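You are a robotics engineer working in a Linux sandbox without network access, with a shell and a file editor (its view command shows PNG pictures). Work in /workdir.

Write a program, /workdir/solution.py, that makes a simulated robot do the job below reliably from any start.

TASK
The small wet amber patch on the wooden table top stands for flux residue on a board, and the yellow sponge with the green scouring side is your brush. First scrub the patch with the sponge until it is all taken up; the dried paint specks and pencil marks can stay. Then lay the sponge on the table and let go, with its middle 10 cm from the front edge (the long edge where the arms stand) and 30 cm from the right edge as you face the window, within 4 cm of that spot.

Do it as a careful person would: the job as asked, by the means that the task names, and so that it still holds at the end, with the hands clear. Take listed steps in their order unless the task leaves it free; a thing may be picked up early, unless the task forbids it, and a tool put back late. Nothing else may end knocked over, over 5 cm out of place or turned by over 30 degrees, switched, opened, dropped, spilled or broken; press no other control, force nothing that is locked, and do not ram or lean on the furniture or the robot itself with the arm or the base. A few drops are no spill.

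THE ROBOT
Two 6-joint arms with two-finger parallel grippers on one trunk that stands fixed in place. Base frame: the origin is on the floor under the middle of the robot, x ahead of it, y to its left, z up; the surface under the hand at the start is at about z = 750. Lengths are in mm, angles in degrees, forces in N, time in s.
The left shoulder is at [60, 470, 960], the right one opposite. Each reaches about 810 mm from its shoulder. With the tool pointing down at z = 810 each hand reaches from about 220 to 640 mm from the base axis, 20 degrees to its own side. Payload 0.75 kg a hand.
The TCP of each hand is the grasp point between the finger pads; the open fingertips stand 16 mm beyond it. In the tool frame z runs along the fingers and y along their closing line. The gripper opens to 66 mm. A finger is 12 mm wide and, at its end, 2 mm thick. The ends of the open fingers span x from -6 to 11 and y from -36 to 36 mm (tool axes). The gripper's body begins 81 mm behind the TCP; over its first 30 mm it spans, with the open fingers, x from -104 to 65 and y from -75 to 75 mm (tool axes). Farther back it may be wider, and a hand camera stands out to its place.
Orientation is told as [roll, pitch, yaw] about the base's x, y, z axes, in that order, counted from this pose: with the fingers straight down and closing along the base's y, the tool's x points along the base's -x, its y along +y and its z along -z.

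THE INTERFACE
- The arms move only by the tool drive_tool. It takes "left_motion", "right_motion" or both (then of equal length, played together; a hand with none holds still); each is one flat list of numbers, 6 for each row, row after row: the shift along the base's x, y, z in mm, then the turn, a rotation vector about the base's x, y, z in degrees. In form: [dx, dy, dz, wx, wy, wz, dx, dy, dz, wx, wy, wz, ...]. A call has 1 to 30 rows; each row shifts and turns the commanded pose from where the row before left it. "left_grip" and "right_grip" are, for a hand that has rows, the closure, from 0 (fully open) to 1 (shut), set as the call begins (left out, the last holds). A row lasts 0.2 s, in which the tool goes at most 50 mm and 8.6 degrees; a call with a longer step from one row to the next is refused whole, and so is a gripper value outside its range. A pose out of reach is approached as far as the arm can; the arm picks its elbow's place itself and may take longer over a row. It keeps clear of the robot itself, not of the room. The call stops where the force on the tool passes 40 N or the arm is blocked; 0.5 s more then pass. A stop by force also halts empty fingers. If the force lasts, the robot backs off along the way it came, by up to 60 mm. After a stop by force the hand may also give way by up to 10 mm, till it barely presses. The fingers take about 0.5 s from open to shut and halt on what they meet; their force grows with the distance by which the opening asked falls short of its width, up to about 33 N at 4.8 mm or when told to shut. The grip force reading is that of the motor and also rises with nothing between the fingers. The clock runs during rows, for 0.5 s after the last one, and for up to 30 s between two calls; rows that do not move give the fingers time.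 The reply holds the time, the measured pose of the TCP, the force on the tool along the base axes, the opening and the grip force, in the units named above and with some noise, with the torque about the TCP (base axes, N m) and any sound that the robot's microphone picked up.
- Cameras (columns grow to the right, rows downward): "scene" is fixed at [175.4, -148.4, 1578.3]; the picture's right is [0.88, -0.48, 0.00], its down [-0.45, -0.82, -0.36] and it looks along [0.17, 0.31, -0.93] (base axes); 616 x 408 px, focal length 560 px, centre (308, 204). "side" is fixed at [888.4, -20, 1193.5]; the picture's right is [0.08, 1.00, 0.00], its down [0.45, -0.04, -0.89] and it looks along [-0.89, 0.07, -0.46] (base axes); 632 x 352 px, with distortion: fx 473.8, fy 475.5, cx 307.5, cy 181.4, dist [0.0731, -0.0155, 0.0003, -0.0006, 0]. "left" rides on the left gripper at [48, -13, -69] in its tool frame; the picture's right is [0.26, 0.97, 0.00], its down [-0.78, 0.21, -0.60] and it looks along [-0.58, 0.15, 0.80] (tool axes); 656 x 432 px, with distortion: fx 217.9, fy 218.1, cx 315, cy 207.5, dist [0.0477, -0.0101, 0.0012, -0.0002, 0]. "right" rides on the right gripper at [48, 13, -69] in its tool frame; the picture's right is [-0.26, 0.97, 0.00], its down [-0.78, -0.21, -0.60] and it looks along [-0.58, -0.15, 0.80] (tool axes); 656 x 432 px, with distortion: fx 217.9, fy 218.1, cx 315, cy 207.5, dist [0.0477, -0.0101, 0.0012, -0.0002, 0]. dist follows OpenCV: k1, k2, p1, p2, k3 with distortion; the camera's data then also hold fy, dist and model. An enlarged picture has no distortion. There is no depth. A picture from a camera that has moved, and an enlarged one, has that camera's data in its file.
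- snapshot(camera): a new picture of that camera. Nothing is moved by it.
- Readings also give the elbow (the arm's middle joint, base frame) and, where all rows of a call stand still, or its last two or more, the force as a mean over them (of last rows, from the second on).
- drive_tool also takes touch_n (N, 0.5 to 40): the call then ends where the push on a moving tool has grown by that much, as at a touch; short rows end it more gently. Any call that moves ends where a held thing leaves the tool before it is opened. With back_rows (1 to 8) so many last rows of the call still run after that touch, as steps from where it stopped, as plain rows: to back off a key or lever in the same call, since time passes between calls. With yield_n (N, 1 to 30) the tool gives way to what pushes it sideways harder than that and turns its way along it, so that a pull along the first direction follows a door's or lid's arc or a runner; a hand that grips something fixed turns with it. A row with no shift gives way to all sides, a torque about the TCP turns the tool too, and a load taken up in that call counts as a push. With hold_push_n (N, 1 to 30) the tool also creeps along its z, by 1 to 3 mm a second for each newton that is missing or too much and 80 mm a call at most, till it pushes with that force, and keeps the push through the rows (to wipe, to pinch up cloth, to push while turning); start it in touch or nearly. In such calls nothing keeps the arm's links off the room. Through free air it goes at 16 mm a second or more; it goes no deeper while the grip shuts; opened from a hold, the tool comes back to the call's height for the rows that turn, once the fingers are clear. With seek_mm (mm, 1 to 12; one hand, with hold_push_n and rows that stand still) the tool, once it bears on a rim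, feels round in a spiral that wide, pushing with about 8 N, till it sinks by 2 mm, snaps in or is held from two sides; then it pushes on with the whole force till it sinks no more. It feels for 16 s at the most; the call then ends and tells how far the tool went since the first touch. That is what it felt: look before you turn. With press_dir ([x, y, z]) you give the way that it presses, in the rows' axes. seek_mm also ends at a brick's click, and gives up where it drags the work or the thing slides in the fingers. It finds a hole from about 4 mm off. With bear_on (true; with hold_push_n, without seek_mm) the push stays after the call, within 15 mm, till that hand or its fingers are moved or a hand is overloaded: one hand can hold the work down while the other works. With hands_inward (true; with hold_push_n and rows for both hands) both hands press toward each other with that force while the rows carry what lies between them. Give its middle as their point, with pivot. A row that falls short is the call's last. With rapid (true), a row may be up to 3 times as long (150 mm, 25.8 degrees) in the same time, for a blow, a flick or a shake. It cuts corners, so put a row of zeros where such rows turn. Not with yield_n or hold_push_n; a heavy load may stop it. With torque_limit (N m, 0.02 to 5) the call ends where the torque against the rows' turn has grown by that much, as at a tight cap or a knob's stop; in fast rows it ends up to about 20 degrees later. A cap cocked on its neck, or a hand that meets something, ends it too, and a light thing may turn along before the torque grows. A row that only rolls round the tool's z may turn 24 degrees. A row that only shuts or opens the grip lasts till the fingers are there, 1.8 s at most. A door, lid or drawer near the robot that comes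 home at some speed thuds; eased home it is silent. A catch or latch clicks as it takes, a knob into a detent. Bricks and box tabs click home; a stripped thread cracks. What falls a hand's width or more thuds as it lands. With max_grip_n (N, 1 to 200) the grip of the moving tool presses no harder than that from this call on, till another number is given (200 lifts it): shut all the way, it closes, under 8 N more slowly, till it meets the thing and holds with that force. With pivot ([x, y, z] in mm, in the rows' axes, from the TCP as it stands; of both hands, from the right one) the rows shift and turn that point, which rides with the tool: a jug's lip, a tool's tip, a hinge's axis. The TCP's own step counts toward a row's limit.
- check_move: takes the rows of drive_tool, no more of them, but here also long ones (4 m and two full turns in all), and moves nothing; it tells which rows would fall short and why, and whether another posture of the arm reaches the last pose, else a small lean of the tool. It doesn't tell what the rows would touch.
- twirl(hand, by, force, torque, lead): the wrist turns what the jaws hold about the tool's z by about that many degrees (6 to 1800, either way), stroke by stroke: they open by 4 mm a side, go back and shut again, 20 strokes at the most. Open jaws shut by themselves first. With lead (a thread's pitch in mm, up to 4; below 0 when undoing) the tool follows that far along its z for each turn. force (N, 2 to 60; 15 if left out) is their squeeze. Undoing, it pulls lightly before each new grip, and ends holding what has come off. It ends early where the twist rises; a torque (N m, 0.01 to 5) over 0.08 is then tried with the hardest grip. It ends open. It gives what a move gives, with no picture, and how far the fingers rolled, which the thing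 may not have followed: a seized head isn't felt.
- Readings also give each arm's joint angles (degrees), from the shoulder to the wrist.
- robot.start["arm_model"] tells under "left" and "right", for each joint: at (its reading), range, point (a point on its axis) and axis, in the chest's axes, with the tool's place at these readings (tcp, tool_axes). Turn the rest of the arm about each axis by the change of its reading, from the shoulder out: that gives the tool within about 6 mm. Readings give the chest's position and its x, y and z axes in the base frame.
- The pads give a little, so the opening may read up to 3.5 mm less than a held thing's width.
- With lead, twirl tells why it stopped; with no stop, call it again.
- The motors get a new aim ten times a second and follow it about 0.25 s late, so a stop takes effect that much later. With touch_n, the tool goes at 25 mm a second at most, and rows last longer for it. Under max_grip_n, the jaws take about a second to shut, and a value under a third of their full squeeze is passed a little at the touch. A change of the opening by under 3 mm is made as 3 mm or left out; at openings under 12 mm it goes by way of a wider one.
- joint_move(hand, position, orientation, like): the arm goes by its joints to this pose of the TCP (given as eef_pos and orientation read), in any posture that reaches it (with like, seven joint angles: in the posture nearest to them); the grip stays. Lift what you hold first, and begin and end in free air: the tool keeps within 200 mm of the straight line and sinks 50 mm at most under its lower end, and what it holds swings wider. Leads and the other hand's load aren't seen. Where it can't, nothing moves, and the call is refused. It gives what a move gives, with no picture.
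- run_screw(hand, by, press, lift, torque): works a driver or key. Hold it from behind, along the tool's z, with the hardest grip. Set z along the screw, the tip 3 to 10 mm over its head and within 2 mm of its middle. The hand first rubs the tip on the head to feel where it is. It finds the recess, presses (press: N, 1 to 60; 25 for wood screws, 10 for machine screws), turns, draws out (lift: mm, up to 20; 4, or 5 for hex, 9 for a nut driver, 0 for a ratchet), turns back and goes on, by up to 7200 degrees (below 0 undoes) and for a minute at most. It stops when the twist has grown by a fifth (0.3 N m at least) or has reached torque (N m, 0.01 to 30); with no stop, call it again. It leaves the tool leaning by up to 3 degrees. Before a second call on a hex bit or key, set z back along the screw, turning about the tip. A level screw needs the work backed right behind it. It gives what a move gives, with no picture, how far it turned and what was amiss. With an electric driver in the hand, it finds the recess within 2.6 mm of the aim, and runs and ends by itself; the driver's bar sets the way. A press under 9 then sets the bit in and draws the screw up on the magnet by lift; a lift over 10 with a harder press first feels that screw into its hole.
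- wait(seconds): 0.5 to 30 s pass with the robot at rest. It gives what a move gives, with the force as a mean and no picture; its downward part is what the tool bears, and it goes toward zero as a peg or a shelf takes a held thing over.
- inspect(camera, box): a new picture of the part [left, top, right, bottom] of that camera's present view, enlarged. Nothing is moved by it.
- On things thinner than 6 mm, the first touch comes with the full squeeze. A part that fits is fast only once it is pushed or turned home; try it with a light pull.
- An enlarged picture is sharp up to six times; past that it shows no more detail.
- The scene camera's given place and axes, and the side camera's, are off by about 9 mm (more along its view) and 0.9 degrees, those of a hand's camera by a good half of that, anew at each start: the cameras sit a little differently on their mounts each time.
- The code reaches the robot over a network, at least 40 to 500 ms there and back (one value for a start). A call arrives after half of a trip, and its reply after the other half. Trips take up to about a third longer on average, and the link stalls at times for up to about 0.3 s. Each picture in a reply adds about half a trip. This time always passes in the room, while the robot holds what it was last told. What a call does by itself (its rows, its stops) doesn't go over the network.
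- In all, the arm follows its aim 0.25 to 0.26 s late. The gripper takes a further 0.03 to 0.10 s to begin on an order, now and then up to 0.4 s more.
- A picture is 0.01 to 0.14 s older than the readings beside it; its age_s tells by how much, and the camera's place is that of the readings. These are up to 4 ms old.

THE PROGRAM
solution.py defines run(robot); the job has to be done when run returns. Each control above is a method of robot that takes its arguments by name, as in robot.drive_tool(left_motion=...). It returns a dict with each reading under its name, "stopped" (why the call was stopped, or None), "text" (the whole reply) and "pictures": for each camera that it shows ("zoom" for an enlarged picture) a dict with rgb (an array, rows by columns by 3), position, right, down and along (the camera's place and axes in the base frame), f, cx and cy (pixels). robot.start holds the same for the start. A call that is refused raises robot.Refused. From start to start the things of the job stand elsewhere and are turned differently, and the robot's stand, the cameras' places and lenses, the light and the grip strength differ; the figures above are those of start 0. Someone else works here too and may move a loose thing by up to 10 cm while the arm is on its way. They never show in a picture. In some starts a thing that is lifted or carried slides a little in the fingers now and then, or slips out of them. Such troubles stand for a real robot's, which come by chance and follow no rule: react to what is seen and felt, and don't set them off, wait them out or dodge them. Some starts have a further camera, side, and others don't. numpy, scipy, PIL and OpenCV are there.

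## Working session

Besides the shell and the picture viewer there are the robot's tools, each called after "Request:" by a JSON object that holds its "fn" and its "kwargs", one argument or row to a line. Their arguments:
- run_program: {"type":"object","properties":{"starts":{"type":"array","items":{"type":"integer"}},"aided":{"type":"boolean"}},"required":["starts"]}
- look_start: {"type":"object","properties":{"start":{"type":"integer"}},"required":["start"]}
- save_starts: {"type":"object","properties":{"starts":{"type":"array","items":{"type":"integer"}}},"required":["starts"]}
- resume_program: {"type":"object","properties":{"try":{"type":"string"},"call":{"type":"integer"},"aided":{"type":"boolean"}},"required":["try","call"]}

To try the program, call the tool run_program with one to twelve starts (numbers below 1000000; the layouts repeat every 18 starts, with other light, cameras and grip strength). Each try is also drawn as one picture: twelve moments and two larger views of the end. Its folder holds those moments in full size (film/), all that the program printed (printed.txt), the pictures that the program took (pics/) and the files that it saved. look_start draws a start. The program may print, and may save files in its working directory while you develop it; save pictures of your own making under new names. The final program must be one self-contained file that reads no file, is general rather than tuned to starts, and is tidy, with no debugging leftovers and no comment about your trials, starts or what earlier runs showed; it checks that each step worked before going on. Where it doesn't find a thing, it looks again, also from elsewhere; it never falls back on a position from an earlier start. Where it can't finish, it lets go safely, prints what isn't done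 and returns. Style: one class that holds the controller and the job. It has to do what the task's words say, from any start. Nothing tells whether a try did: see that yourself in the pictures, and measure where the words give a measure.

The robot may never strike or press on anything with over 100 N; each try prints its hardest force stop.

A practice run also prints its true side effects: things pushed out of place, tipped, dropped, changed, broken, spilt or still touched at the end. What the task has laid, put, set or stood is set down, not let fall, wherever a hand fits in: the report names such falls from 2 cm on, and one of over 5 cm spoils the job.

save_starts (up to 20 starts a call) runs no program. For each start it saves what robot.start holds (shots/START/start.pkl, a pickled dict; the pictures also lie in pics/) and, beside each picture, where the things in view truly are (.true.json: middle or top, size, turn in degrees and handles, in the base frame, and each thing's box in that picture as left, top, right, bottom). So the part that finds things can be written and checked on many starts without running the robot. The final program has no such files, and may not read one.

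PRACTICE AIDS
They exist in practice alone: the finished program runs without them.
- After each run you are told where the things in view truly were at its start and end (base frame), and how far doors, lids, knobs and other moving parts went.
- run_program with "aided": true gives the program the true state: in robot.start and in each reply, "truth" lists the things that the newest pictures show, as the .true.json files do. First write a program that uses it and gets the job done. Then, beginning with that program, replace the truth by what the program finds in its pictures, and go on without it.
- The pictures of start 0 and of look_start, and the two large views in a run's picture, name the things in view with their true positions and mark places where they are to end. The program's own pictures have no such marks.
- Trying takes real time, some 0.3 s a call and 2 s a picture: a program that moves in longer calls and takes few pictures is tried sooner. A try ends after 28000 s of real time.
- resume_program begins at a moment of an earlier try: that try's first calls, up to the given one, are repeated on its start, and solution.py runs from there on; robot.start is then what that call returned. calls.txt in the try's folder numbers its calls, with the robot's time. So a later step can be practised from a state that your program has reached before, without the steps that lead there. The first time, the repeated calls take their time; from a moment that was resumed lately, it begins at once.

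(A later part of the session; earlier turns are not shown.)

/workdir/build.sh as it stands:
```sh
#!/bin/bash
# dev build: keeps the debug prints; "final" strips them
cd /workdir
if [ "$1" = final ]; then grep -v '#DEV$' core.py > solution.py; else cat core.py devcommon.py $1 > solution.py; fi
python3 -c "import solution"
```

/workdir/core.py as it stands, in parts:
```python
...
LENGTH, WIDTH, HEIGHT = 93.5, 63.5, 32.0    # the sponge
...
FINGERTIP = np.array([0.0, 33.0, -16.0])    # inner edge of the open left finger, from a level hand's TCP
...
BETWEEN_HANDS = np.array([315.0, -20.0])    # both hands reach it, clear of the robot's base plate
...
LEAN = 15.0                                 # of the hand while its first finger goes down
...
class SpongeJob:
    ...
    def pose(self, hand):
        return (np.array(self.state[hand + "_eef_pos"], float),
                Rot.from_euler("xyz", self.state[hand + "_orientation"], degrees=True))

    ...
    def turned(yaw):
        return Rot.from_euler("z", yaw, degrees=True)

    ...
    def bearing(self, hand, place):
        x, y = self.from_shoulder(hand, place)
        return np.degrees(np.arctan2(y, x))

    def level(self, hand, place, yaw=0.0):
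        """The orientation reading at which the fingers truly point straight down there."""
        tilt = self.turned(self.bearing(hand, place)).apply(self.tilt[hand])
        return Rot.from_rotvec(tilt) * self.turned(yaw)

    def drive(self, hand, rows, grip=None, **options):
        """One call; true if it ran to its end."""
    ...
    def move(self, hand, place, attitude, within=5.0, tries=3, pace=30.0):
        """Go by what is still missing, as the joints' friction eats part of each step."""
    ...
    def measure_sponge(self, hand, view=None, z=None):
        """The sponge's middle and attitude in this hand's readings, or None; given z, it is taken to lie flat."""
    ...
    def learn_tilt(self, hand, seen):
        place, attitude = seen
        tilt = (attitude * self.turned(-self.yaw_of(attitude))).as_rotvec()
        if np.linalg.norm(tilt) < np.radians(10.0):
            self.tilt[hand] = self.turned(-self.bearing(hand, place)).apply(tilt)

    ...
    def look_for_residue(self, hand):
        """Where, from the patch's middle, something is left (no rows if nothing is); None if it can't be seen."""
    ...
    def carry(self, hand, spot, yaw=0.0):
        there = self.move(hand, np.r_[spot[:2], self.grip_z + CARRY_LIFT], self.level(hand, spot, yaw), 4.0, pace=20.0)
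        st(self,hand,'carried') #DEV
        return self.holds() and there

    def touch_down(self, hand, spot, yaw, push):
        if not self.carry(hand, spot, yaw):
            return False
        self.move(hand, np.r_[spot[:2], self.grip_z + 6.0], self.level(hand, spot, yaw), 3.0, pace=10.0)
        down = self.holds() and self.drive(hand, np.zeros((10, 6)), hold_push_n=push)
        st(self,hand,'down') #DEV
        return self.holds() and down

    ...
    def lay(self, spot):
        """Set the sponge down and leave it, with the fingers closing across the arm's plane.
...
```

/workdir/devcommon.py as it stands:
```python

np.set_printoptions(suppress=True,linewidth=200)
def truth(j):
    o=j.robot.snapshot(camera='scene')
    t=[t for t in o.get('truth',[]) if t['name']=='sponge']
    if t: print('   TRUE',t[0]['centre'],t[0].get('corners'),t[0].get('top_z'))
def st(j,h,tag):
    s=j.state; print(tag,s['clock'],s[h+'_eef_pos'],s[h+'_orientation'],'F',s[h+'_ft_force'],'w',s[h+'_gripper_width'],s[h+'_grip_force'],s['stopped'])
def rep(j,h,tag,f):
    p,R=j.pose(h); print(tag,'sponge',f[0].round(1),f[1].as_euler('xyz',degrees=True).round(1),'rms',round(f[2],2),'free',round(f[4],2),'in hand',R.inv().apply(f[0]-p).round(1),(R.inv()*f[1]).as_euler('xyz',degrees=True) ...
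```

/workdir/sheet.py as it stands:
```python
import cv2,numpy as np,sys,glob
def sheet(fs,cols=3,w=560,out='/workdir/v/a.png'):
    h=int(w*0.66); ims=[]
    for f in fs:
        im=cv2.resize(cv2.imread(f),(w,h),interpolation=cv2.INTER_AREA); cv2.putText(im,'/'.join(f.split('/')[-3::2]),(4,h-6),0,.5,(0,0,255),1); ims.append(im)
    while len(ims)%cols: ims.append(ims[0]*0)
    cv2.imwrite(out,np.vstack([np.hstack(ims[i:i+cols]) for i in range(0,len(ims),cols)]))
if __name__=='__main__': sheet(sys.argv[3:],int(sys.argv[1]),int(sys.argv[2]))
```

View /workdir/v/a.png

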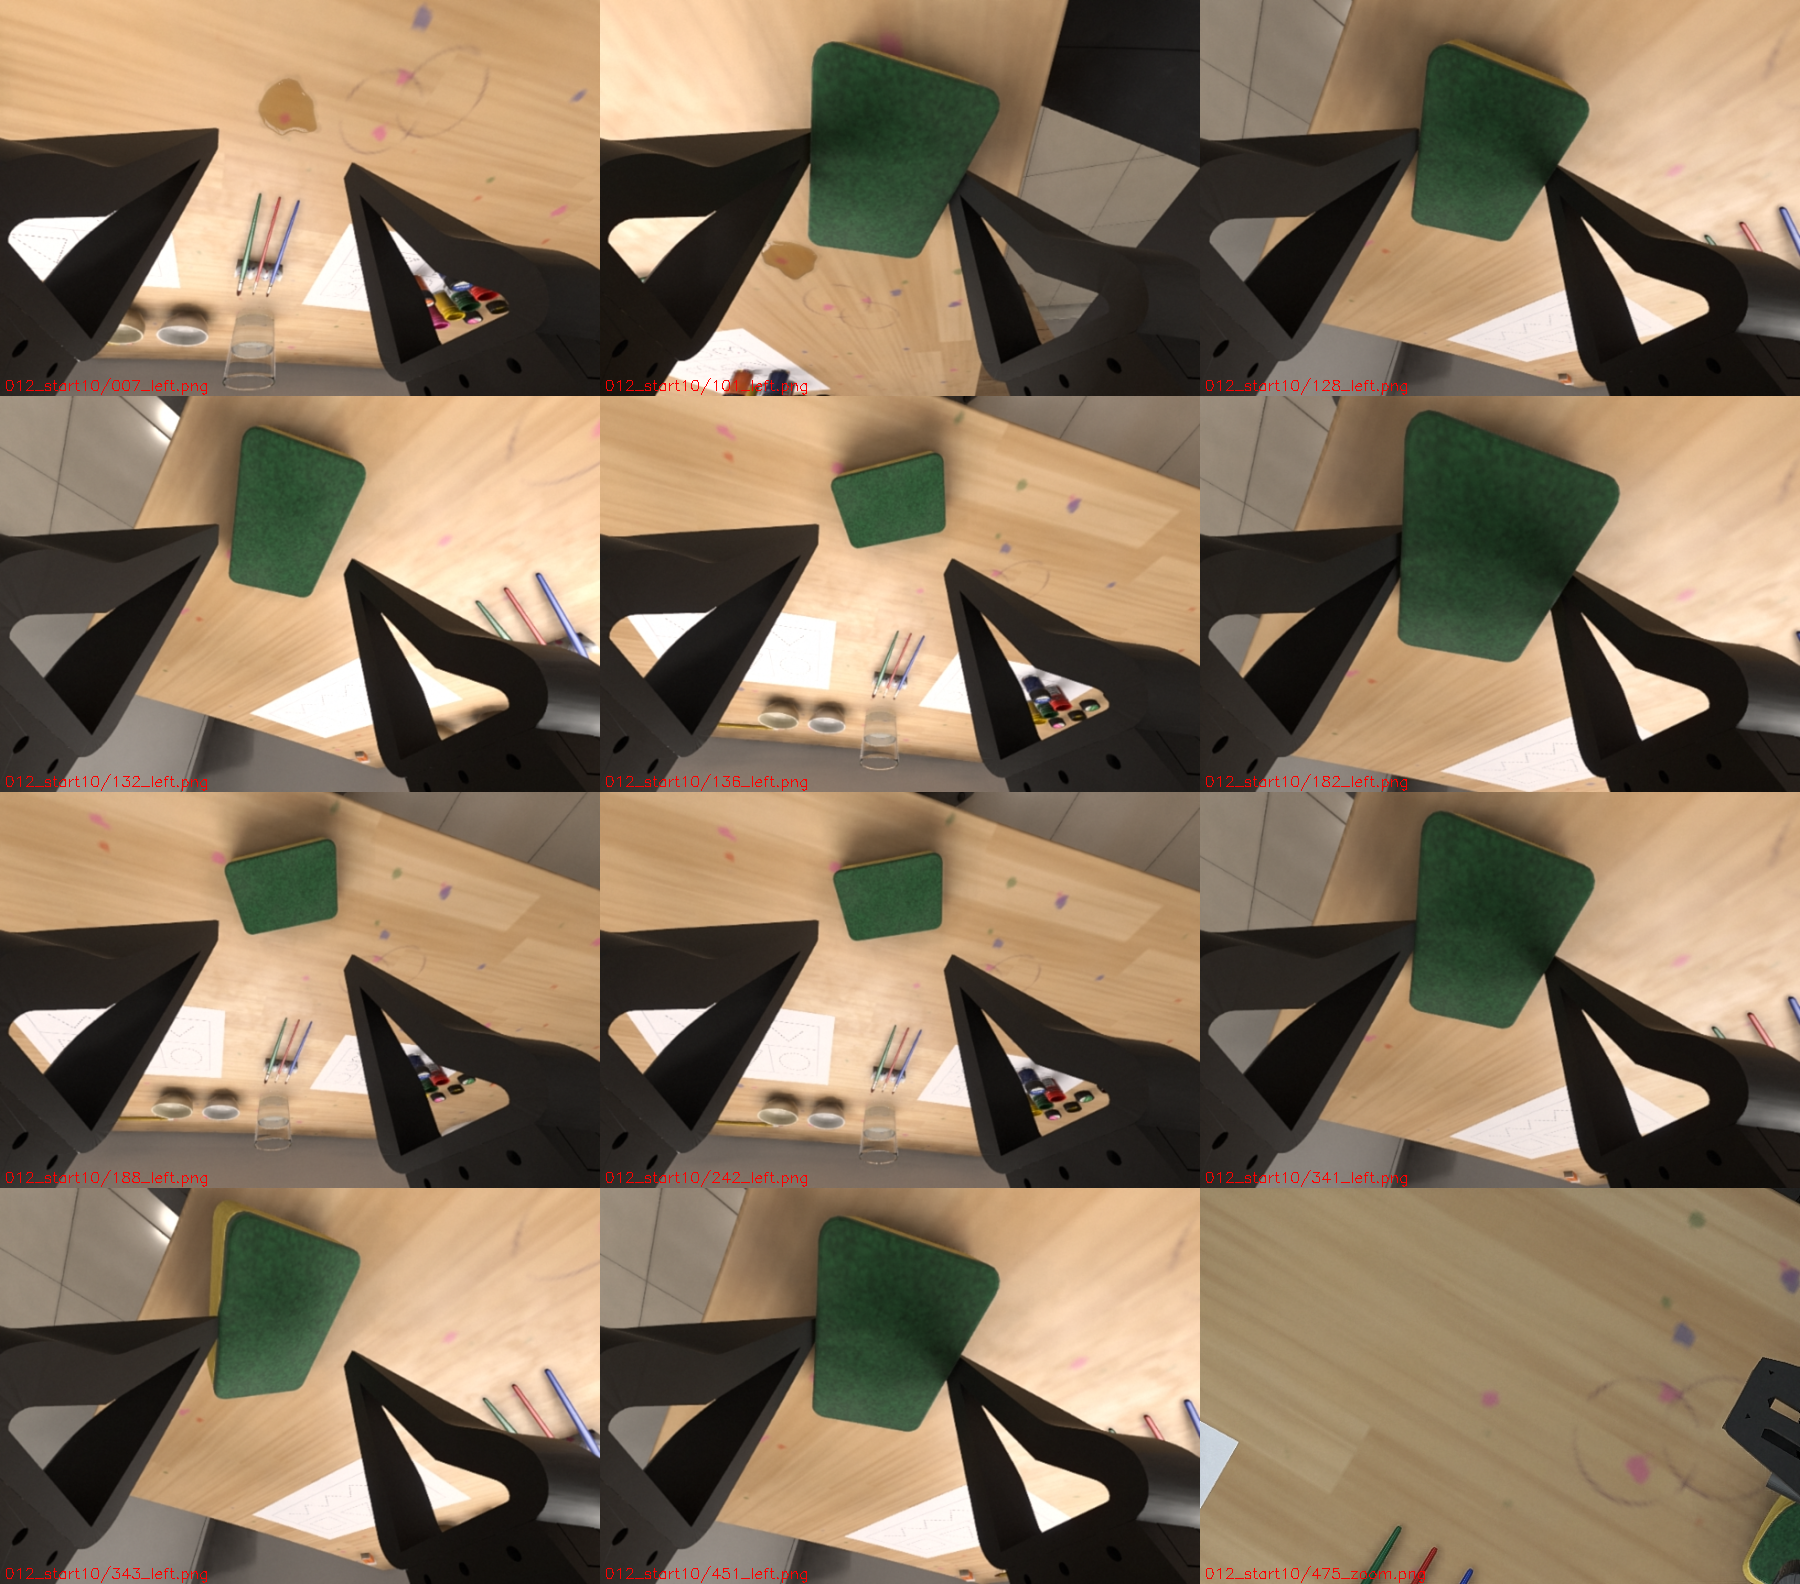

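```bash
cd /workdir && sed -n 90,95p runs/012_start0/calls.txt; cat > exp.py <<'E'
def tr(j,h,tag):
    o=j.robot.snapshot(camera=h); t=[t for t in o.get('truth',[]) if t['name']=='sponge']
    s=j.state; p=np.array(s[h+'_eef_pos'])
    print('%-8s t%.0f'%(tag,s['clock']),p,s[h+'_orientation'],'F',s[h+'_ft_force'],'w',s[h+'_gripper_width'],s[h+'_grip_force'],'| true',t and (t[0]['centre'],t[0]['top_z']),'dz',t and round(p[2]-t[0]['centre'][2],1),s['stopped'] or '')
def adopt(robot,h,mount):
    j=SpongeJob(robot); j.mount_error[h]=np.array(mount); j.holder=h
    j.grip_z=j.pose(h)[0][2]; j.grip_width=j.state[h+'_gripper_width']; j.learn_tilt(h,j.pose(h)); return j
E
cat > e1.py <<'E'
def run(robot):
    h='left'; j=adopt(robot,h,[5.6,.1,0]); spot=np.array([416.,145.]); j.patch=spot
    j.patch_in_scene=np.array([[395-19.5,148-23.],[395+19.5,148+23.]])
    sc=robot.snapshot(camera='scene')['pictures']['scene']; robot.start.setdefault('pictures',{})['scene']=sc
    tr(j,h,'start')
    for k in range(4):
        j.touch_down(h,spot,0.0,4.0); tr(j,h,'down')
        for rows in ([1]*3+[-1]*3,[-1]*3+[1]*3):
            j.drive(h,[[0,w*15,0,0,0,0] for w in rows],hold_push_n=4.0); tr(j,h,'half')
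        j.carry(h,j.pose(h)[0]); tr(j,h,'up')
        left=j.look_for_residue(h); print('LEFT',None if left is None else (len(left),len(left) and left.mean(0)))
    j.lay(BETWEEN_HANDS); tr(j,h,'laid')
E
cat exp.py e1.py > x.py; ./build.sh x.py
```

```text
90 134.6 s snapshot
91 138.1 s drive_tool
92 140.7 s drive_tool
93 142.2 s drive_tool
94 143.4 s drive_tool
95 144.7 s drive_tool
```

Request:
{"fn": "resume_program", "kwargs": {
  "try": "012_start0",
  "call": 92,
  "aided": true
}}

```text
start 0: the program ran to its end; ended at 259 s after 91 calls; force stops 0; side effects: none; picture: runs/013_start0/film.png
truly, at the start (base frame, mm): sponge middle [383.0, -31.0, 766.0]; painting table top [650.0, 400.0, 750.0], turned -90.0 degrees; fine brush middle [602.0, 165.0, 759.0], turned 0.0 degrees; round brush middle [602.0, 187.0, 760.0], turned 0.0 degrees; thick brush middle [602.0, 143.0, 761.0], turned 0.0 degrees; brush rest middle [645.0, 165.0, 758.0], turned -90.0 degrees; jar cap middle [622.0, 406.0, 783.0], turned 147.0 degrees; paint jar middle [622.0, 406.0, 768.0], turned 147.0 degrees; shape worksheet middle [625.0, -100.0, 750.0], its own corners [[515.0, 45.0, 750.0], [525.0, -252.0, 750.0], [735.0, -245.0, 750.0], [725.0, 52.0, 750.0]], 100% lying open; letter worksheet middle [637.0, 409.0, 750.0], its own corners [[532.0, 557.0, 750.0], [532.0, 260.0, 750.0], [742.0, 260.0, 750.0], [742.0, 557.0, 750.0]], 100% lying open; paint jar middle [621.0, 485.0, 768.0], turned -90.0 degrees
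truly, at the end (base frame, mm): sponge middle [317.0, -18.0, 766.0]; painting table top [650.0, 400.0, 750.0], turned -90.0 degrees; shape worksheet middle [625.0, -100.0, 750.0], its own corners [[515.0, 45.0, 750.0], [525.0, -252.0, 750.0], [735.0, -245.0, 750.0], [725.0, 52.0, 750.0]], 100% lying open; thick brush middle [602.0, 143.0, 761.0], turned 0.0 degrees; fine brush middle [602.0, 165.0, 759.0], turned 0.0 degrees; round brush middle [602.0, 187.0, 760.0], turned 0.0 degrees; brush rest middle [645.0, 165.0, 758.0], turned -90.0 degrees
-0.9, -0.2] F [-11.3, 10.6, 4.0] w 41.2 5.9 None
down 198.3 [419.2, 140.1, 776.7] [-2.9, -2.2, 0.2] F [-1.5, 1.7, 8.8] w 41.5 7.3 None
down     t198 [419.2 140.1 776.7] [-2.9, -2.2, 0.2] F [-1.5, 1.7, 8.8] w 41.5 7.3 | true ([424.0, 144.0, 766.0], 782.0) dz 10.7 
half     t200 [423.6 149.2 771.6] [-2.7, -2.3, 0.9] F [-13.9, 21.3, 17.8] w 42.1 8.9 | true ([427.0, 155.0, 765.0], 784.0) dz 6.6 
half     t202 [417.3 130.9 771.2] [-3.6, -2.2, 0.1] F [12.8, -17.8, 3.8] w 41.5 6.7 | true ([422.0, 132.0, 766.0], 784.0) dz 5.2 
carried 205.5 [419.1, 134.0, 797.1] [-1.9, -1.0, 0.0] F [-2.6, 1.7, -8.6] w 41.2 6.3 None
up       t206 [419.1 134.  797.1] [-1.9, -1.0, 0.0] F [-2.6, 1.7, -8.6] w 41.2 6.3 | true ([424.0, 137.0, 782.0], 799.0) dz 15.1 
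carried 211.4 [388.1, 335.7, 803.9] [-1.7, -2.9, 0.0] F [2.3, -2.1, 5.7] w 41.2 5.6 None
  residue noise 0.0026 amber 0 film 0 maxyellow 0.010
LEFT (0, 0)
carried 216.2 [416.2, 143.1, 800.8] [-2.2, -1.0, 0.2] F [-13.1, 12.4, 1.5] w 41.2 6.7 None
down 221.5 [416.3, 144.0, 774.8] [-2.4, -1.3, 0.1] F [-3.1, 2.3, 9.6] w 41.5 6.9 None
down     t222 [416.3 144.  774.8] [-2.4, -1.3, 0.1] F [-3.1, 2.3, 9.6] w 41.5 6.9 | true ([421.0, 147.0, 766.0], 782.0) dz 8.8 
half     t224 [421.2 154.7 770.1] [-2.0, -1.4, 0.7] F [-15.2, 21.4, 18.8] w 42.1 8.8 | true ([424.0, 160.0, 765.0], 784.0) dz 5.1 
half     t226 [414.8 135.  770.3] [-3.1, -1.4, -0.1] F [13.3, -18.2, 4.6] w 41.7 6.9 | true ([420.0, 137.0, 766.0], 784.0) dz 4.3 
carried 228.7 [414.8, 138.4, 797.6] [-1.8, -1.1, 0.3] F [5.3, -2.8, -6.2] w 41.2 5.7 None
up       t229 [414.8 138.4 797.6] [-1.8, -1.1, 0.3] F [5.3, -2.8, -6.2] w 41.2 5.7 | true ([419.0, 142.0, 784.0], 800.0) dz 13.6 
carried 234.4 [385.6, 335.7, 801.1] [-1.8, -2.5, 0.1] F [-0.8, 1.1, 3.4] w 41.2 6.3 None
  residue noise 0.0025 amber 0 film 0 maxyellow 0.009
LEFT (0, 0)
LAY left [315. -20.] 0 0
carried 241.1 [313.9, -18.3, 794.6] [-0.9, -1.9, -62.5] F [-5.1, 11.8, 0.4] w 41.2 6.4 None
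down 247.5 [313.0, -19.8, 776.2] [-1.0, -2.2, -62.5] F [-8.7, 14.4, 6.9] w 41.5 6.8 None
slack 251.2 [312.9, -19.4, 777.7] [-1.0, -1.8, -62.5] F [7.7, -15.3, 0.9] w 41.5 6.0 None
   left 253.3 sponge [315.2 -22.  768. ] [ -1.3  -1.5 -62.1] rms 0.36 in hand [  3.4   1.4 -10. ] [-0.2  0.2  0.4]
   left 257.2 sponge [314.9 -23.  768.1] [ -1.2  -1.2 -61.7] rms 0.2 in hand [  1.6   0.1 -42.8] [-0.3  0.3  1. ]
laid     t259 [316.  -23.6 871.7] [-0.9, -1.7, -62.5] F [0.2, -2.8, -8.4] w 66.0 0.1 | true ([317.0, -18.0, 766.0], 782.0) dz 105.7
```

```bash
cd /workdir && grep -E " t[0-9]+ |resid|LEFT" runs/013_start0/printed.txt | cut -c1-170 | head -24; cd runs/013_start0/pics; ls *.png | tr '\n' ' '
```

```text
start    t141 [320.5 -36.2 781.8] [-1.6, 2.2, 63.0] F [-8.4, 14.6, 4.6] w 43.9 5.9 | true ([324.0, -28.0, 766.0], 782.0) dz 15.8 
down     t153 [415.3 144.5 778.7] [-2.2, -1.4, -0.1] F [-8.5, 7.2, 9.3] w 41.4 6.4 | true ([420.0, 149.0, 766.0], 782.0) dz 12.7 
half     t155 [420.1 152.2 772.9] [-1.8, -1.7, 0.4] F [-13.7, 19.1, 15.5] w 41.9 8.7 | true ([423.0, 159.0, 765.0], 784.0) dz 7.9 
half     t157 [415.1 134.2 773.4] [-2.8, -1.8, -0.3] F [13.5, -17.7, 5.0] w 41.5 7.6 | true ([420.0, 136.0, 766.0], 785.0) dz 7.4 
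up       t162 [416.3 133.8 800.9] [-2.4, -1.2, 0.1] F [2.9, -1.9, -7.7] w 41.2 5.5 | true ([421.0, 137.0, 783.0], 801.0) dz 17.9 
  residue noise 0.0025 amber 0 film 0 maxyellow 0.011
LEFT (0, 0)
down     t176 [418.6 142.  777.9] [-2.7, -1.6, 0.3] F [-6.7, 5.7, 8.9] w 41.5 7.3 | true ([423.0, 146.0, 766.0], 782.0) dz 11.9 
half     t178 [423.7 150.1 772.5] [-2.5, -2.0, 0.5] F [-15.0, 20.5, 16.2] w 42.0 8.1 | true ([427.0, 156.0, 765.0], 784.0) dz 7.5 
half     t180 [418.5 131.4 772.4] [-3.5, -2.0, -0.2] F [13.2, -17.7, 4.8] w 41.5 7.2 | true ([424.0, 133.0, 766.0], 785.0) dz 6.4 
up       t184 [418.9 134.4 796. ] [-1.9, -0.9, 0.1] F [-2.5, 3.2, -9.2] w 41.2 6.2 | true ([424.0, 138.0, 780.0], 797.0) dz 16.0 
  residue noise 0.0025 amber 0 film 0 maxyellow 0.011
LEFT (0, 0)
down     t198 [419.2 140.1 776.7] [-2.9, -2.2, 0.2] F [-1.5, 1.7, 8.8] w 41.5 7.3 | true ([424.0, 144.0, 766.0], 782.0) dz 10.7 
half     t200 [423.6 149.2 771.6] [-2.7, -2.3, 0.9] F [-13.9, 21.3, 17.8] w 42.1 8.9 | true ([427.0, 155.0, 765.0], 784.0) dz 6.6 
half     t202 [417.3 130.9 771.2] [-3.6, -2.2, 0.1] F [12.8, -17.8, 3.8] w 41.5 6.7 | true ([422.0, 132.0, 766.0], 784.0) dz 5.2 
up       t206 [419.1 134.  797.1] [-1.9, -1.0, 0.0] F [-2.6, 1.7, -8.6] w 41.2 6.3 | true ([424.0, 137.0, 782.0], 799.0) dz 15.1 
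  residue noise 0.0026 amber 0 film 0 maxyellow 0.010
LEFT (0, 0)
down     t222 [416.3 144.  774.8] [-2.4, -1.3, 0.1] F [-3.1, 2.3, 9.6] w 41.5 6.9 | true ([421.0, 147.0, 766.0], 782.0) dz 8.8 
half     t224 [421.2 154.7 770.1] [-2.0, -1.4, 0.7] F [-15.2, 21.4, 18.8] w 42.1 8.8 | true ([424.0, 160.0, 765.0], 784.0) dz 5.1 
half     t226 [414.8 135.  770.3] [-3.1, -1.4, -0.1] F [13.3, -18.2, 4.6] w 41.7 6.9 | true ([420.0, 137.0, 766.0], 784.0) dz 4.3 
up       t229 [414.8 138.4 797.6] [-1.8, -1.1, 0.3] F [5.3, -2.8, -6.2] w 41.2 5.7 | true ([419.0, 142.0, 784.0], 800.0) dz 13.6 
  residue noise 0.0025 amber 0 film 0 maxyellow 0.009
115_scene.png 116_left.png 124_left.png 126_left.png 129_left.png 133_left.png 138_scene.png 139_zoom.png 144_left.png 147_left.png 149_left.png 152_left.png 157_scene.png 158_zoom.png 163_left.png 166_left.png 168_left.png 171_left.png 176_scene.png 177_zoom.png 183_left.png 186_left.png 188_left.png 191_left.png 195_scene.png 196_zoom.png 209_left.png 212_left.png 214_left.png 
```

```bash
cd /workdir && P=runs/013_start0/pics; python3 sheet.py 3 600 $P/116_left.png $P/124_left.png $P/126_left.png $P/129_left.png $P/133_left.png $P/139_zoom.png
```

```text
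(no output)
```

View /workdir/v/a.png

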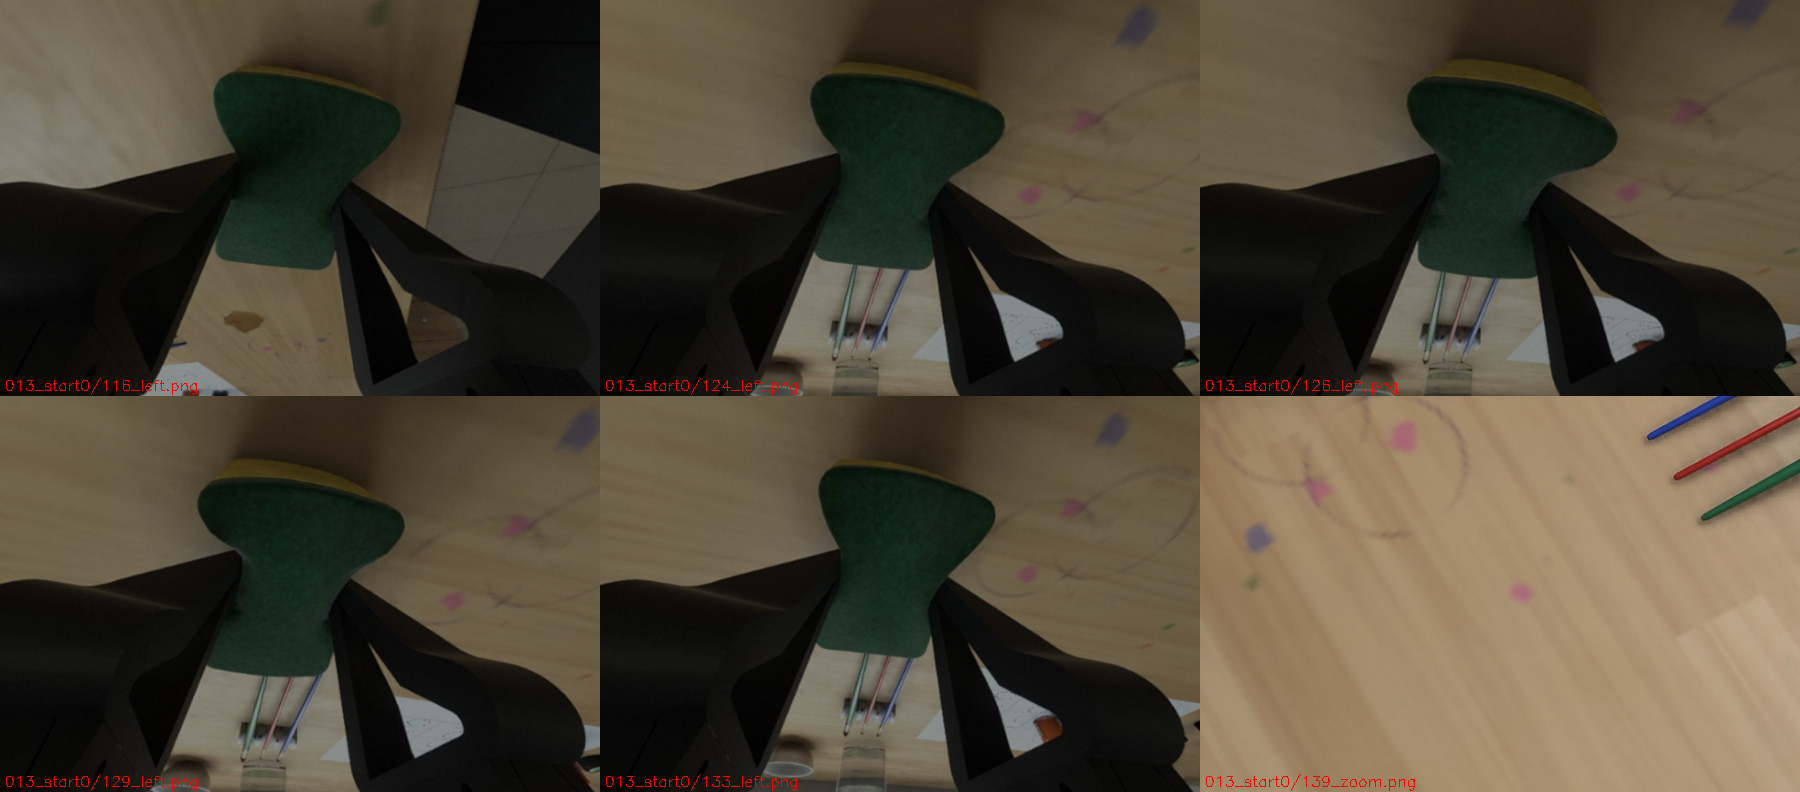

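```bash
cd /workdir && grep -n -E " (145.8|148.3|152.4|156.5|160.1|123.2) s" runs/012_start10/calls.txt; cat > e1.py <<'E'
def run(robot):
    h='left'; j=adopt(robot,h,[-.3,2.6,-4.3]); j.grip_z=781.8; j.grip_width=43.9
    j.tilt[h]=j.turned(-j.bearing(h,[318,-41])).apply(np.radians([-2.4*np.cos(1.12)-2.4*np.sin(1.12),-2.4*np.sin(1.12)+2.4*np.cos(1.12),0]))
    tr(j,h,'start'); there=BETWEEN_HANDS; yaw=j.bearing(h,there)
    j.move(h,np.r_[there,j.grip_z+6],j.level(h,there,yaw),3.0,pace=10.); tr(j,h,'low')
    j.drive(h,np.zeros((10,6)),hold_push_n=2.0); tr(j,h,'push')
    j.move(h,np.r_[there,774],j.level(h,there,yaw),3.0,pace=5.); tr(j,h,'pos')
E
cat exp.py e1.py > x.py; ./build.sh x.py
```

```text
86:86 123.2 s drive_tool
94:94 145.8 s drive_tool
96:96 148.3 s drive_tool
99:99 152.4 s drive_tool
101:101 156.5 s drive_tool
104:104 160.1 s drive_tool
```

Request:
{"fn": "resume_program", "kwargs": {
  "try": "012_start10",
  "call": 99,
  "aided": true
}}

```text
start 10: the program ran to its end; ended at 159 s after 7 calls; force stops 0; side effects: sponge is still touched; picture: runs/014_start10/film.png
truly, at the start (base frame, mm): sponge middle [410.0, -230.0, 766.0]; painting table top [650.0, 300.0, 750.0], turned -90.0 degrees; shape worksheet middle [625.0, -200.0, 750.0], its own corners [[515.0, -55.0, 750.0], [525.0, -352.0, 750.0], [735.0, -345.0, 750.0], [725.0, -48.0, 750.0]], 100% lying open; fine brush middle [601.0, 65.0, 759.0], turned 0.0 degrees; round brush middle [601.0, 87.0, 760.0], turned 0.0 degrees; thick brush middle [601.0, 43.0, 761.0], turned 0.0 degrees
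truly, at the end (base frame, mm): sponge middle [320.0, -17.0, 766.0]; fine brush middle [601.0, 65.0, 759.0], turned 0.0 degrees; thick brush middle [601.0, 43.0, 761.0], turned 0.0 degrees; round brush middle [601.0, 87.0, 760.0], turned 0.0 degrees; brush rest middle [645.0, 65.0, 758.0], turned -90.0 degrees; shape worksheet middle [625.0, -200.0, 750.0], its own corners [[515.0, -55.0, 750.0], [525.0, -352.0, 750.0], [735.0, -345.0, 750.0], [725.0, -48.0, 750.0]], 100% lying open
start    t152 [315.2 -21.1 800.2] [-0.4, -3.1, -62.8] F [10.9, -21.4, -5.3] w 38.9 6.8 | true ([320.0, -16.0, 786.0], 803.0) dz 14.2 
low      t154 [314.9 -19.7 791. ] [-0.2, -4.0, -62.3] F [8.8, -18.1, -3.5] w 38.9 7.1 | true ([320.0, -15.0, 777.0], 794.0) dz 14.0 
push     t157 [317.4 -24.8 791.1] [-0.2, -5.6, -62.4] F [-0.3, 1.5, 3.9] w 38.9 6.9 | true ([323.0, -20.0, 777.0], 794.0) dz 14.1 
pos      t159 [314.5 -21.6 776.4] [-0.6, -3.7, -62.3] F [-8.5, 14.8, 3.9] w 38.9 7.7 | true ([320.0, -17.0, 766.0], 783.0) dz 10.4
```

```bash
cd /workdir && cat > e1.py <<'E'
def run(robot):
    h='left'; j=adopt(robot,h,[-.3,2.6,-4.3]); spot=np.array([419.,40.]); j.patch=spot
    j.patch_in_scene=np.array([[423-19.5,36-23.],[423+19.5,36+23.]])
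    sc=robot.snapshot(camera='scene')['pictures']['scene']; robot.start.setdefault('pictures',{})['scene']=sc
    import io,contextlib
    def quiet(f,*a):
        with contextlib.redirect_stdout(io.StringIO()): return f(*a)
    tr(j,h,'start')
    for k in range(3):
        quiet(j.carry,h,spot)
        j.move(h,np.r_[spot,j.grip_z-6],j.level(h,spot),1.5,pace=6.); tr(j,h,'down')
        for rows in ([1]*3,[-1]*6,[1]*3) if k<2 else ([1]*3,[-1]*6+[1]*6,[-1]*6+[1]*6,[-1]*6+[1]*3):
            j.drive(h,[[0,w*15,0,0,0,0] for w in rows]); tr(j,h,'part')
        quiet(j.carry,h,j.pose(h)[0]); tr(j,h,'up')
        left=j.look_for_residue(h); print('LEFT',None if left is None else (len(left),len(left) and left.mean(0)))
E
cat exp.py e1.py > x.py; ./build.sh x.py
```

```text
(no output)
```

Request:
{"fn": "resume_program", "kwargs": {
  "try": "012_start10",
  "call": 86,
  "aided": true
}}

```text
start 10: the program ran to its end; ended at 197 s after 65 calls; force stops 0; side effects: sponge is still touched; picture: runs/015_start10/film.png
truly, at the start (base frame, mm): sponge middle [410.0, -230.0, 766.0]; painting table top [650.0, 300.0, 750.0], turned -90.0 degrees; shape worksheet middle [625.0, -200.0, 750.0], its own corners [[515.0, -55.0, 750.0], [525.0, -352.0, 750.0], [735.0, -345.0, 750.0], [725.0, -48.0, 750.0]], 100% lying open; fine brush middle [601.0, 65.0, 759.0], turned 0.0 degrees; round brush middle [601.0, 87.0, 760.0], turned 0.0 degrees; thick brush middle [601.0, 43.0, 761.0], turned 0.0 degrees
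truly, at the end (base frame, mm): 
2.1] [-2.4, 2.4, 64.4] F [-2.9, 2.7, 4.1] w 43.9 5.5 | true ([324.0, -28.0, 766.0], 782.0) dz 16.1 
down     t132 [420.7  39.5 780.3] [-3.2, -2.1, 0.2] F [-11.3, 15.1, 4.7] w 41.4 6.3 | true ([428.0, 47.0, 766.0], 783.0) dz 14.3 
part     t134 [414.6  74.8 774.9] [-3.2, -1.8, -0.5] F [11.6, -17.3, 3.4] w 41.8 7.3 | true [] dz [] 
part     t136 [422.6  -1.5 777.9] [-2.6, -2.0, 0.2] F [-14.8, 22.8, 6.9] w 41.4 6.6 | true ([429.0, 9.0, 766.0], 783.0) dz 11.9 
part     t137 [413.9  30.2 774.7] [-3.3, -1.8, -0.4] F [13.6, -19.7, 4.9] w 41.8 6.6 | true ([421.0, 36.0, 766.0], 784.0) dz 8.7 
up       t141 [415.   29.5 800.9] [-3.0, -1.7, 0.4] F [7.5, -9.3, -5.2] w 41.4 6.3 | true ([421.0, 37.0, 783.0], 801.0) dz 17.9 
carried 147.1 [388.8, 230.8, 800.2] [-2.4, -2.6, 0.0] F [-5.8, 2.6, 2.7] w 41.4 5.5 None
  residue noise 0.0029 amber 0 film 0 maxyellow 0.011
LEFT (0, 0)
down     t155 [420.   39.6 775.4] [-3.1, -2.1, 0.2] F [10.2, -10.0, 6.4] w 41.8 7.4 | true ([427.0, 48.0, 765.0], 782.0) dz 10.4 
part     t156 [413.9  76.1 774.2] [-3.5, -1.9, -0.3] F [10.4, -17.8, 3.8] w 41.8 6.8 | true [] dz [] 
part     t158 [421.6   0.5 776.9] [-2.7, -2.0, 0.3] F [-14.7, 23.7, 7.1] w 41.4 6.7 | true ([429.0, 11.0, 766.0], 783.0) dz 10.9 
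part     t160 [414.   30.8 774.1] [-3.5, -1.9, -0.3] F [12.9, -20.9, 4.5] w 41.8 6.8 | true ([421.0, 37.0, 766.0], 784.0) dz 8.1 
up       t164 [415.7  28.5 801.7] [-3.2, -2.0, 0.1] F [15.4, -17.7, -4.5] w 41.4 6.1 | true ([422.0, 36.0, 784.0], 802.0) dz 17.7 
carried 169.4 [388.3, 232.3, 798.5] [-1.9, -2.4, 0.3] F [-2.8, 2.8, 4.7] w 41.4 5.4 None
  residue noise 0.0029 amber 0 film 0 maxyellow 0.016
LEFT (0, 0)
down     t177 [419.6  39.3 774.5] [-3.1, -2.1, 0.3] F [8.4, -10.3, 6.6] w 41.8 7.6 | true ([426.0, 48.0, 765.0], 782.0) dz 9.5 
part     t178 [413.8  75.8 774. ] [-3.4, -1.9, -0.1] F [11.4, -18.4, 3.3] w 41.8 7.4 | true [] dz [] 
part     t182 [413.6  74.3 774. ] [-3.6, -1.9, -0.2] F [10.6, -17.3, 4.8] w 41.8 6.9 | true [] dz [] 
part     t185 [413.1  74.9 773.9] [-3.5, -1.8, -0.2] F [10.6, -18.2, 3.8] w 41.8 6.6 | true [] dz [] 
part     t187 [414.   32.1 773.9] [-3.5, -1.9, 0.0] F [12.5, -20.3, 3.5] w 41.8 7.3 | true ([422.0, 38.0, 766.0], 784.0) dz 7.9 
up       t191 [415.   31.7 801. ] [-2.8, -1.9, 0.2] F [8.6, -9.5, -5.9] w 41.4 5.5 | true ([422.0, 39.0, 784.0], 801.0) dz 17.0 
carried 197.0 [388.3, 230.7, 799.5] [-2.3, -2.5, 0.1] F [-4.6, 3.2, 3.0] w 41.4 5.9 None
  residue noise 0.0030 amber 0 film 0 maxyellow 0.013
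LEFT (0, 0)
```

```bash
cd /workdir && grep -n -A7 "PICK left \[315. -20. 768\|PICK left \[307\|PICK left \[301" runs/012_start0/printed.txt | cut -c1-170; awk '$2>262 && $2<295' runs/012_start0/calls.txt | tr '\n' ';'
```

```text
65:PICK left [315. -20. 768.]
66-   left 271.8 sponge [314.8 -23.8 767.2] [ -0.8  -2.7 -62.4] rms 0.18 in hand [  -5.6   -3.2 -138.1] [ -2.1  -2.5 -62.6]
67-   left 275.0 sponge [315.1 -21.8 768.4] [ -1.   -1.1 -62.1] rms 0.14 in hand [ -0.5  -2.3 -95. ] [2.3 0.6 0.3]
68-   left 278.4 sponge [316.4 -19.8 768. ] [ -1.3  -1.  -61.7] rms 0.19 in hand [  0.9   3.5 -52.6] [15.1 -0.   0.1]
69-   left 289.5 sponge [310.  -22.9 771.8] [ 10.9  -0.7 -57.9] rms 0.75 in hand [ -0.3   0.5 -11.7] [12.6  0.1  4.3]
70-   left 293.4 sponge [310.  -18.3 767.8] [ -1.4  -1.4 -57.7] rms 0.19 in hand [ -7.3   3.3 -53. ] [ 0.3 -0.   4.1]
71-PICK left [310. -18. 768.]
72-   left 297.9 sponge [310.  -22.3 767.1] [ -1.   -2.3 -58. ] rms 0.19 in hand [  -6.7   -3.3 -138.1] [ -2.6  -2.5 -57.5]
--
77:PICK left [307. -24. 768.]
78-   left 329.0 sponge [307.1 -27.3 768. ] [ -1.   -2.7 -61.8] rms 0.19 in hand [  -3.9   -6.1 -133.4] [ -3.1  -2.9 -61.8]
79-   left 333.4 sponge [307.3 -25.2 768.3] [ -1.4  -1.1 -61.6] rms 0.17 in hand [ -0.5  -7.3 -90.7] [-0.1  1.2  0.6]
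80-   left 336.8 sponge [308.7 -23.3 768. ] [ -1.3  -1.1 -61.1] rms 0.17 in hand [ -0.9   1.9 -54.6] [15.1 -0.2  0.3]
81-   left 347.9 sponge [303.6 -25.8 771. ] [  8.2  -0.9 -61. ] rms 0.65 in hand [  0.    1.2 -12.4] [ 9.7 -0.   0.5]
82-   left 352.0 sponge [301.3 -21.  767.8] [ -1.2  -1.6 -62.4] rms 0.18 in hand [ -5.8   2.3 -46.3] [ 0.1 -1.  -1.2]
83:PICK left [301. -21. 768.]
84-   left 356.5 sponge [301.  -25.  767.2] [ -0.8  -2.6 -62.7] rms 0.19 in hand [  -5.1   -4.1 -134.3] [ -2.5  -2.7 -62.5]
85-   left 361.0 sponge [301.2 -22.8 768.5] [ -1.3  -1.1 -62.4] rms 0.16 in hand [ -1.2  -8.1 -90.8] [-0.2  1.2  0.6]
86-   left 364.1 sponge [302.9 -21.2 768.2] [ -1.4  -1.1 -62. ] rms 0.18 in hand [  1.8   2.8 -53.6] [14.9 -0.5  0.2]
87-   left 377.5 sponge [296.7 -23.8 770.9] [  8.2  -1.5 -61.6] rms 0.58 in hand [ -1.2   1.  -11.6] [ 9.7 -0.2  0.5]
88-   left 381.4 no sighting
89-PICK left [297. -24. 771.]
90-   left 385.9 no sighting
164 263.4 s drive_tool;165 263.5 s snapshot;166 265.7 s drive_tool;167 267.3 s drive_tool;168 267.4 s snapshot;169 269.0 s drive_tool;170 271.8 s drive_tool;171 272.0 s snapshot;172 272.2 s check_move;173 275.0 s drive_tool;174 275.2 s snapshot;175 276.9 s drive_tool;176 278.4 s drive_tool;177 278.5 s snapshot;178 280.2 s drive_tool;179 281.9 s drive_tool;180 283.1 s drive_tool;181 284.6 s drive_tool;182 286.8 s drive_tool;183 288.2 s drive_tool;184 289.5 s drive_tool;185 289.6 s snapshot;186 291.8 s drive_tool;187 293.4 s drive_tool;188 293.5 s snapshot;
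```

```bash
cd /workdir && cat >> exp.py <<'E'
import io,contextlib
def quiet(f,*a,**k):
    with contextlib.redirect_stdout(io.StringIO()): return f(*a,**k)
def spy(j,h,ref):
    drive=j.drive
    def d(hand,rows,*a,**k):
        r=drive(hand,rows,*a,**k); p,R=j.pose(h); s=quiet(j.measure_sponge,h)
        tips=lambda f:[f[1].inv().apply(p+R.apply(FINGERTIP*[1,q,1])-f[0])-[0,q*WIDTH/2,HEIGHT/2] for q in (1,-1)]
        print('cmd',np.reshape(rows,(-1,6)).sum(0).round(1),'read',*[t[1:].round(1) for t in tips(ref)],'| seen',*([t[1:].round(1) for t in tips(s)] if s else []),'sponge',s and ref[1].inv().apply(s[0]-ref[0]).round(1),s and (ref[1].inv()*s[1]).as_euler('xyz',degrees=True).round(1))
        return r
    j.drive=d
E
cat > e1.py <<'E'
def run(robot):
    hand='left'; j=SpongeJob(robot); j.mount_error[hand]=np.array([5.6,.1,0])
    j.tilt[hand]=j.turned(62).apply((Rot.from_euler('xyz',[-1.3,-1,-61.7],degrees=True)*j.turned(61.7)).as_rotvec())
    place,attitude=j.measure_sponge(hand); side=1
    spy(j,hand,(place,attitude))
    def put(gap, depth, lean, within, tries, pace):
        print('put',gap,depth,lean)
        leaning = attitude * Rot.from_euler("x", -side * lean, degrees=True)
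        tip = place + attitude.apply([0.0, side * (WIDTH / 2 + gap), HEIGHT / 2 - depth])
        return j.move(hand, tip - leaning.apply(FINGERTIP * [1, side, 1]), leaning, within, tries, pace)
    put(9.0, 11.0, LEAN, 1.5, 4, 8.0); put(-2.0, 11.0, LEAN, 2.0, 3, 5.0)
    for lean in (11,7,3.5,0): put(-5+3*lean/15, 11.0, lean, 0.1, 1, 1.5)
E
cat exp.py e1.py > x.py; ./build.sh x.py
```

```text
(no output)
```

Request:
{"fn": "resume_program", "kwargs": {
  "try": "012_start0",
  "call": 177,
  "aided": true
}}

```text
start 0: the program ran to its end; ended at 294 s after 17 calls; force stops 1, the hardest at 40 N; side effects: sponge is still touched; picture: runs/016_start0/film.png
truly, at the start (base frame, mm): sponge middle [383.0, -31.0, 766.0]; painting table top [650.0, 400.0, 750.0], turned -90.0 degrees; fine brush middle [602.0, 165.0, 759.0], turned 0.0 degrees; round brush middle [602.0, 187.0, 760.0], turned 0.0 degrees; thick brush middle [602.0, 143.0, 761.0], turned 0.0 degrees; brush rest middle [645.0, 165.0, 758.0], turned -90.0 degrees; jar cap middle [622.0, 406.0, 783.0], turned 147.0 degrees; paint jar middle [622.0, 406.0, 768.0], turned 147.0 degrees; shape worksheet middle [625.0, -100.0, 750.0], its own corners [[515.0, 45.0, 750.0], [525.0, -252.0, 750.0], [735.0, -245.0, 750.0], [725.0, 52.0, 750.0]], 100% lying open; letter worksheet middle [637.0, 409.0, 750.0], its own corners [[532.0, 557.0, 750.0], [532.0, 260.0, 750.0], [742.0, 260.0, 750.0], [742.0, 557.0, 750.0]], 100% lying open; paint jar middle [621.0, 485.0, 768.0], turned -90.0 degrees
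truly, at the end (base frame, mm): sponge middle [316.0, -16.0, 768.0]; painting table top [650.0, 400.0, 750.0], turned -90.0 degrees; shape worksheet middle [625.0, -100.0, 750.0], its own corners [[515.0, 45.0, 750.0], [525.0, -252.0, 750.0], [735.0, -245.0, 750.0], [725.0, 52.0, 750.0]], 100% lying open; thick brush middle [602.0, 143.0, 761.0], turned 0.0 degrees; fine brush middle [602.0, 165.0, 759.0], turned 0.0 degrees; round brush middle [602.0, 187.0, 760.0], turned 0.0 degrees; brush rest middle [645.0, 165.0, 758.0], turned -90.0 degrees
   left 278.8 sponge [320.3 -20.7 768.4] [ -1.1  -1.  -62.5] rms 0.17 in hand [ -0.5   4.4 -51.9] [15.1  0.6 -1. ]
put 9.0 11.0 15.0
cmd [  3.1   1.2 -22.3   0.3   0.1  -1.1] read [  8.6 -10.3] [8.4 7. ] | seen [  7.9 -10. ] [7.8 7.5] sponge [-0.4  0.7 -0.4] [ 0.2 -0.3  0. ]
put -2.0 11.0 15.0
cmd [-9.  -5.8 -0.6 -0.2 -0.3  0.2] read [ -0.4 -11.9] [-0.6  5.2] | seen [ -0.5 -11.4] [-0.7  6. ] sponge [-0.7  0.2 -0.7] [ 0.3 -0.4 -0. ]
cmd [-2.1  0.7  0.9 -0.2 -0.1  0.3] read [ -0.9 -19.8] [-1.2 -2.7] | seen [ -0.5 -19.4] [-0.6 -1.9] sponge [-0.8 -0.4 -0.6] [ 0.4 -0.6  0.1]
cmd [-0.4 -1.1  8.8 -0.2 -0.1 -0.2] read [ -3.  -19.2] [-3.2 -2. ] | seen [ -0.7 -18.8] [-0.8 -1.2] sponge [-3.7 -2.4 -0.6] [ 0.4 -0.6  0.3]
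put -2.8 11.0 11
cmd [ 0.3 -3.4  6.3  1.  -4.1 -0.3] read [ -3.3 -16.1] [-4.6 -3.2] | seen [  0.2 -16.5] [-0.8 -2.2] sponge [-3.7 -3.5 -0.3] [ 1.2 -0.5 -0.1]
put -3.6 11.0 7
cmd [-0.2 -3.4  2.9  1.  -4.3  0.3] read [-2.3 -9.5] [-4.3 -1.6] | seen [ 1.  -9.1] [-0.9 -1.2] sponge [-2.4 -3.6 -0.4] [-0.  -0.5  1.8]
put -4.3 11.0 3.5
cmd [-4.3  1.4 -3.4  2.2 -2.7  0.6] read [-4.9 -8.4] [-7.2 -4.3] | seen [  0.5 -11.2] [-1.4 -2.9] sponge [-3.  -5.1  0.6] [ 3.8 -1.   1.2]
put -5.0 11.0 0
cmd [-1.8  0.6 -4.6  1.8 -3.   0.3] read [-5.  -8.9] [-7.5 -8.8] | seen [  1.  -13.4] [-1.1 -6.7] sponge [-3.1 -5.7  1.1] [ 5.7 -1.3  0.9]
```

```bash
cd /workdir && cat > e1.py <<'E'
def run(robot):
    h='left'; j=SpongeJob(robot)
    b=np.radians(j.bearing(h,j.pose(h)[0])); r=np.array([np.cos(b),np.sin(b),0]); t=np.array([-np.sin(b),np.cos(b),0]); u=np.array([0,0,1.]); B=np.array([r,t,u])
    def go(v,rows=1):
        p0,R0=j.pose(h); q0=np.array(j.state[h+'_joint angles']); j.drive(h,[np.r_[np.array(v)@B,0,0,0]/rows]*rows+[np.zeros(6)]*2)
        p,R=j.pose(h); print(v,'->',(B@(p-p0)).round(1),'rot',(B@(R*R0.inv()).as_rotvec(degrees=True)).round(1),'dq',(np.array(j.state[h+'_joint angles'])-q0).round(1),'F',(B@j.state[h+'_ft_force']).round(0))
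    go([0,0,50],3); go([0,0,-22],3); go([0,0,0]); go([0,-10,0],2); go([0,0,0]); go([-1.6,-1.6,.9]); go([0,0,0]); go([-2,0,0]);go([-2,0,0]);go([2,0,0]);go([2,0,0]);go([2,0,0]);go([2,0,0]);go([2,0,0])
    go([0,0,-3]);go([0,0,-3]);go([0,0,-3]);go([0,0,3]);go([0,0,3]);go([0,0,3]);go([0,0,3]);go([0,0,3]);go([0,0,-3]);go([0,0,-3]);go([0,0,-3]);go([0,0,-3]);go([0,0,-3]);go([0,2,0]);go([0,2,0]);go([0,2,0]);go([0,-2,0]);go([0,-2,0]);go([0,-2,0])
E
cat exp.py e1.py > x.py; ./build.sh x.py
```

```text
(no output)
```

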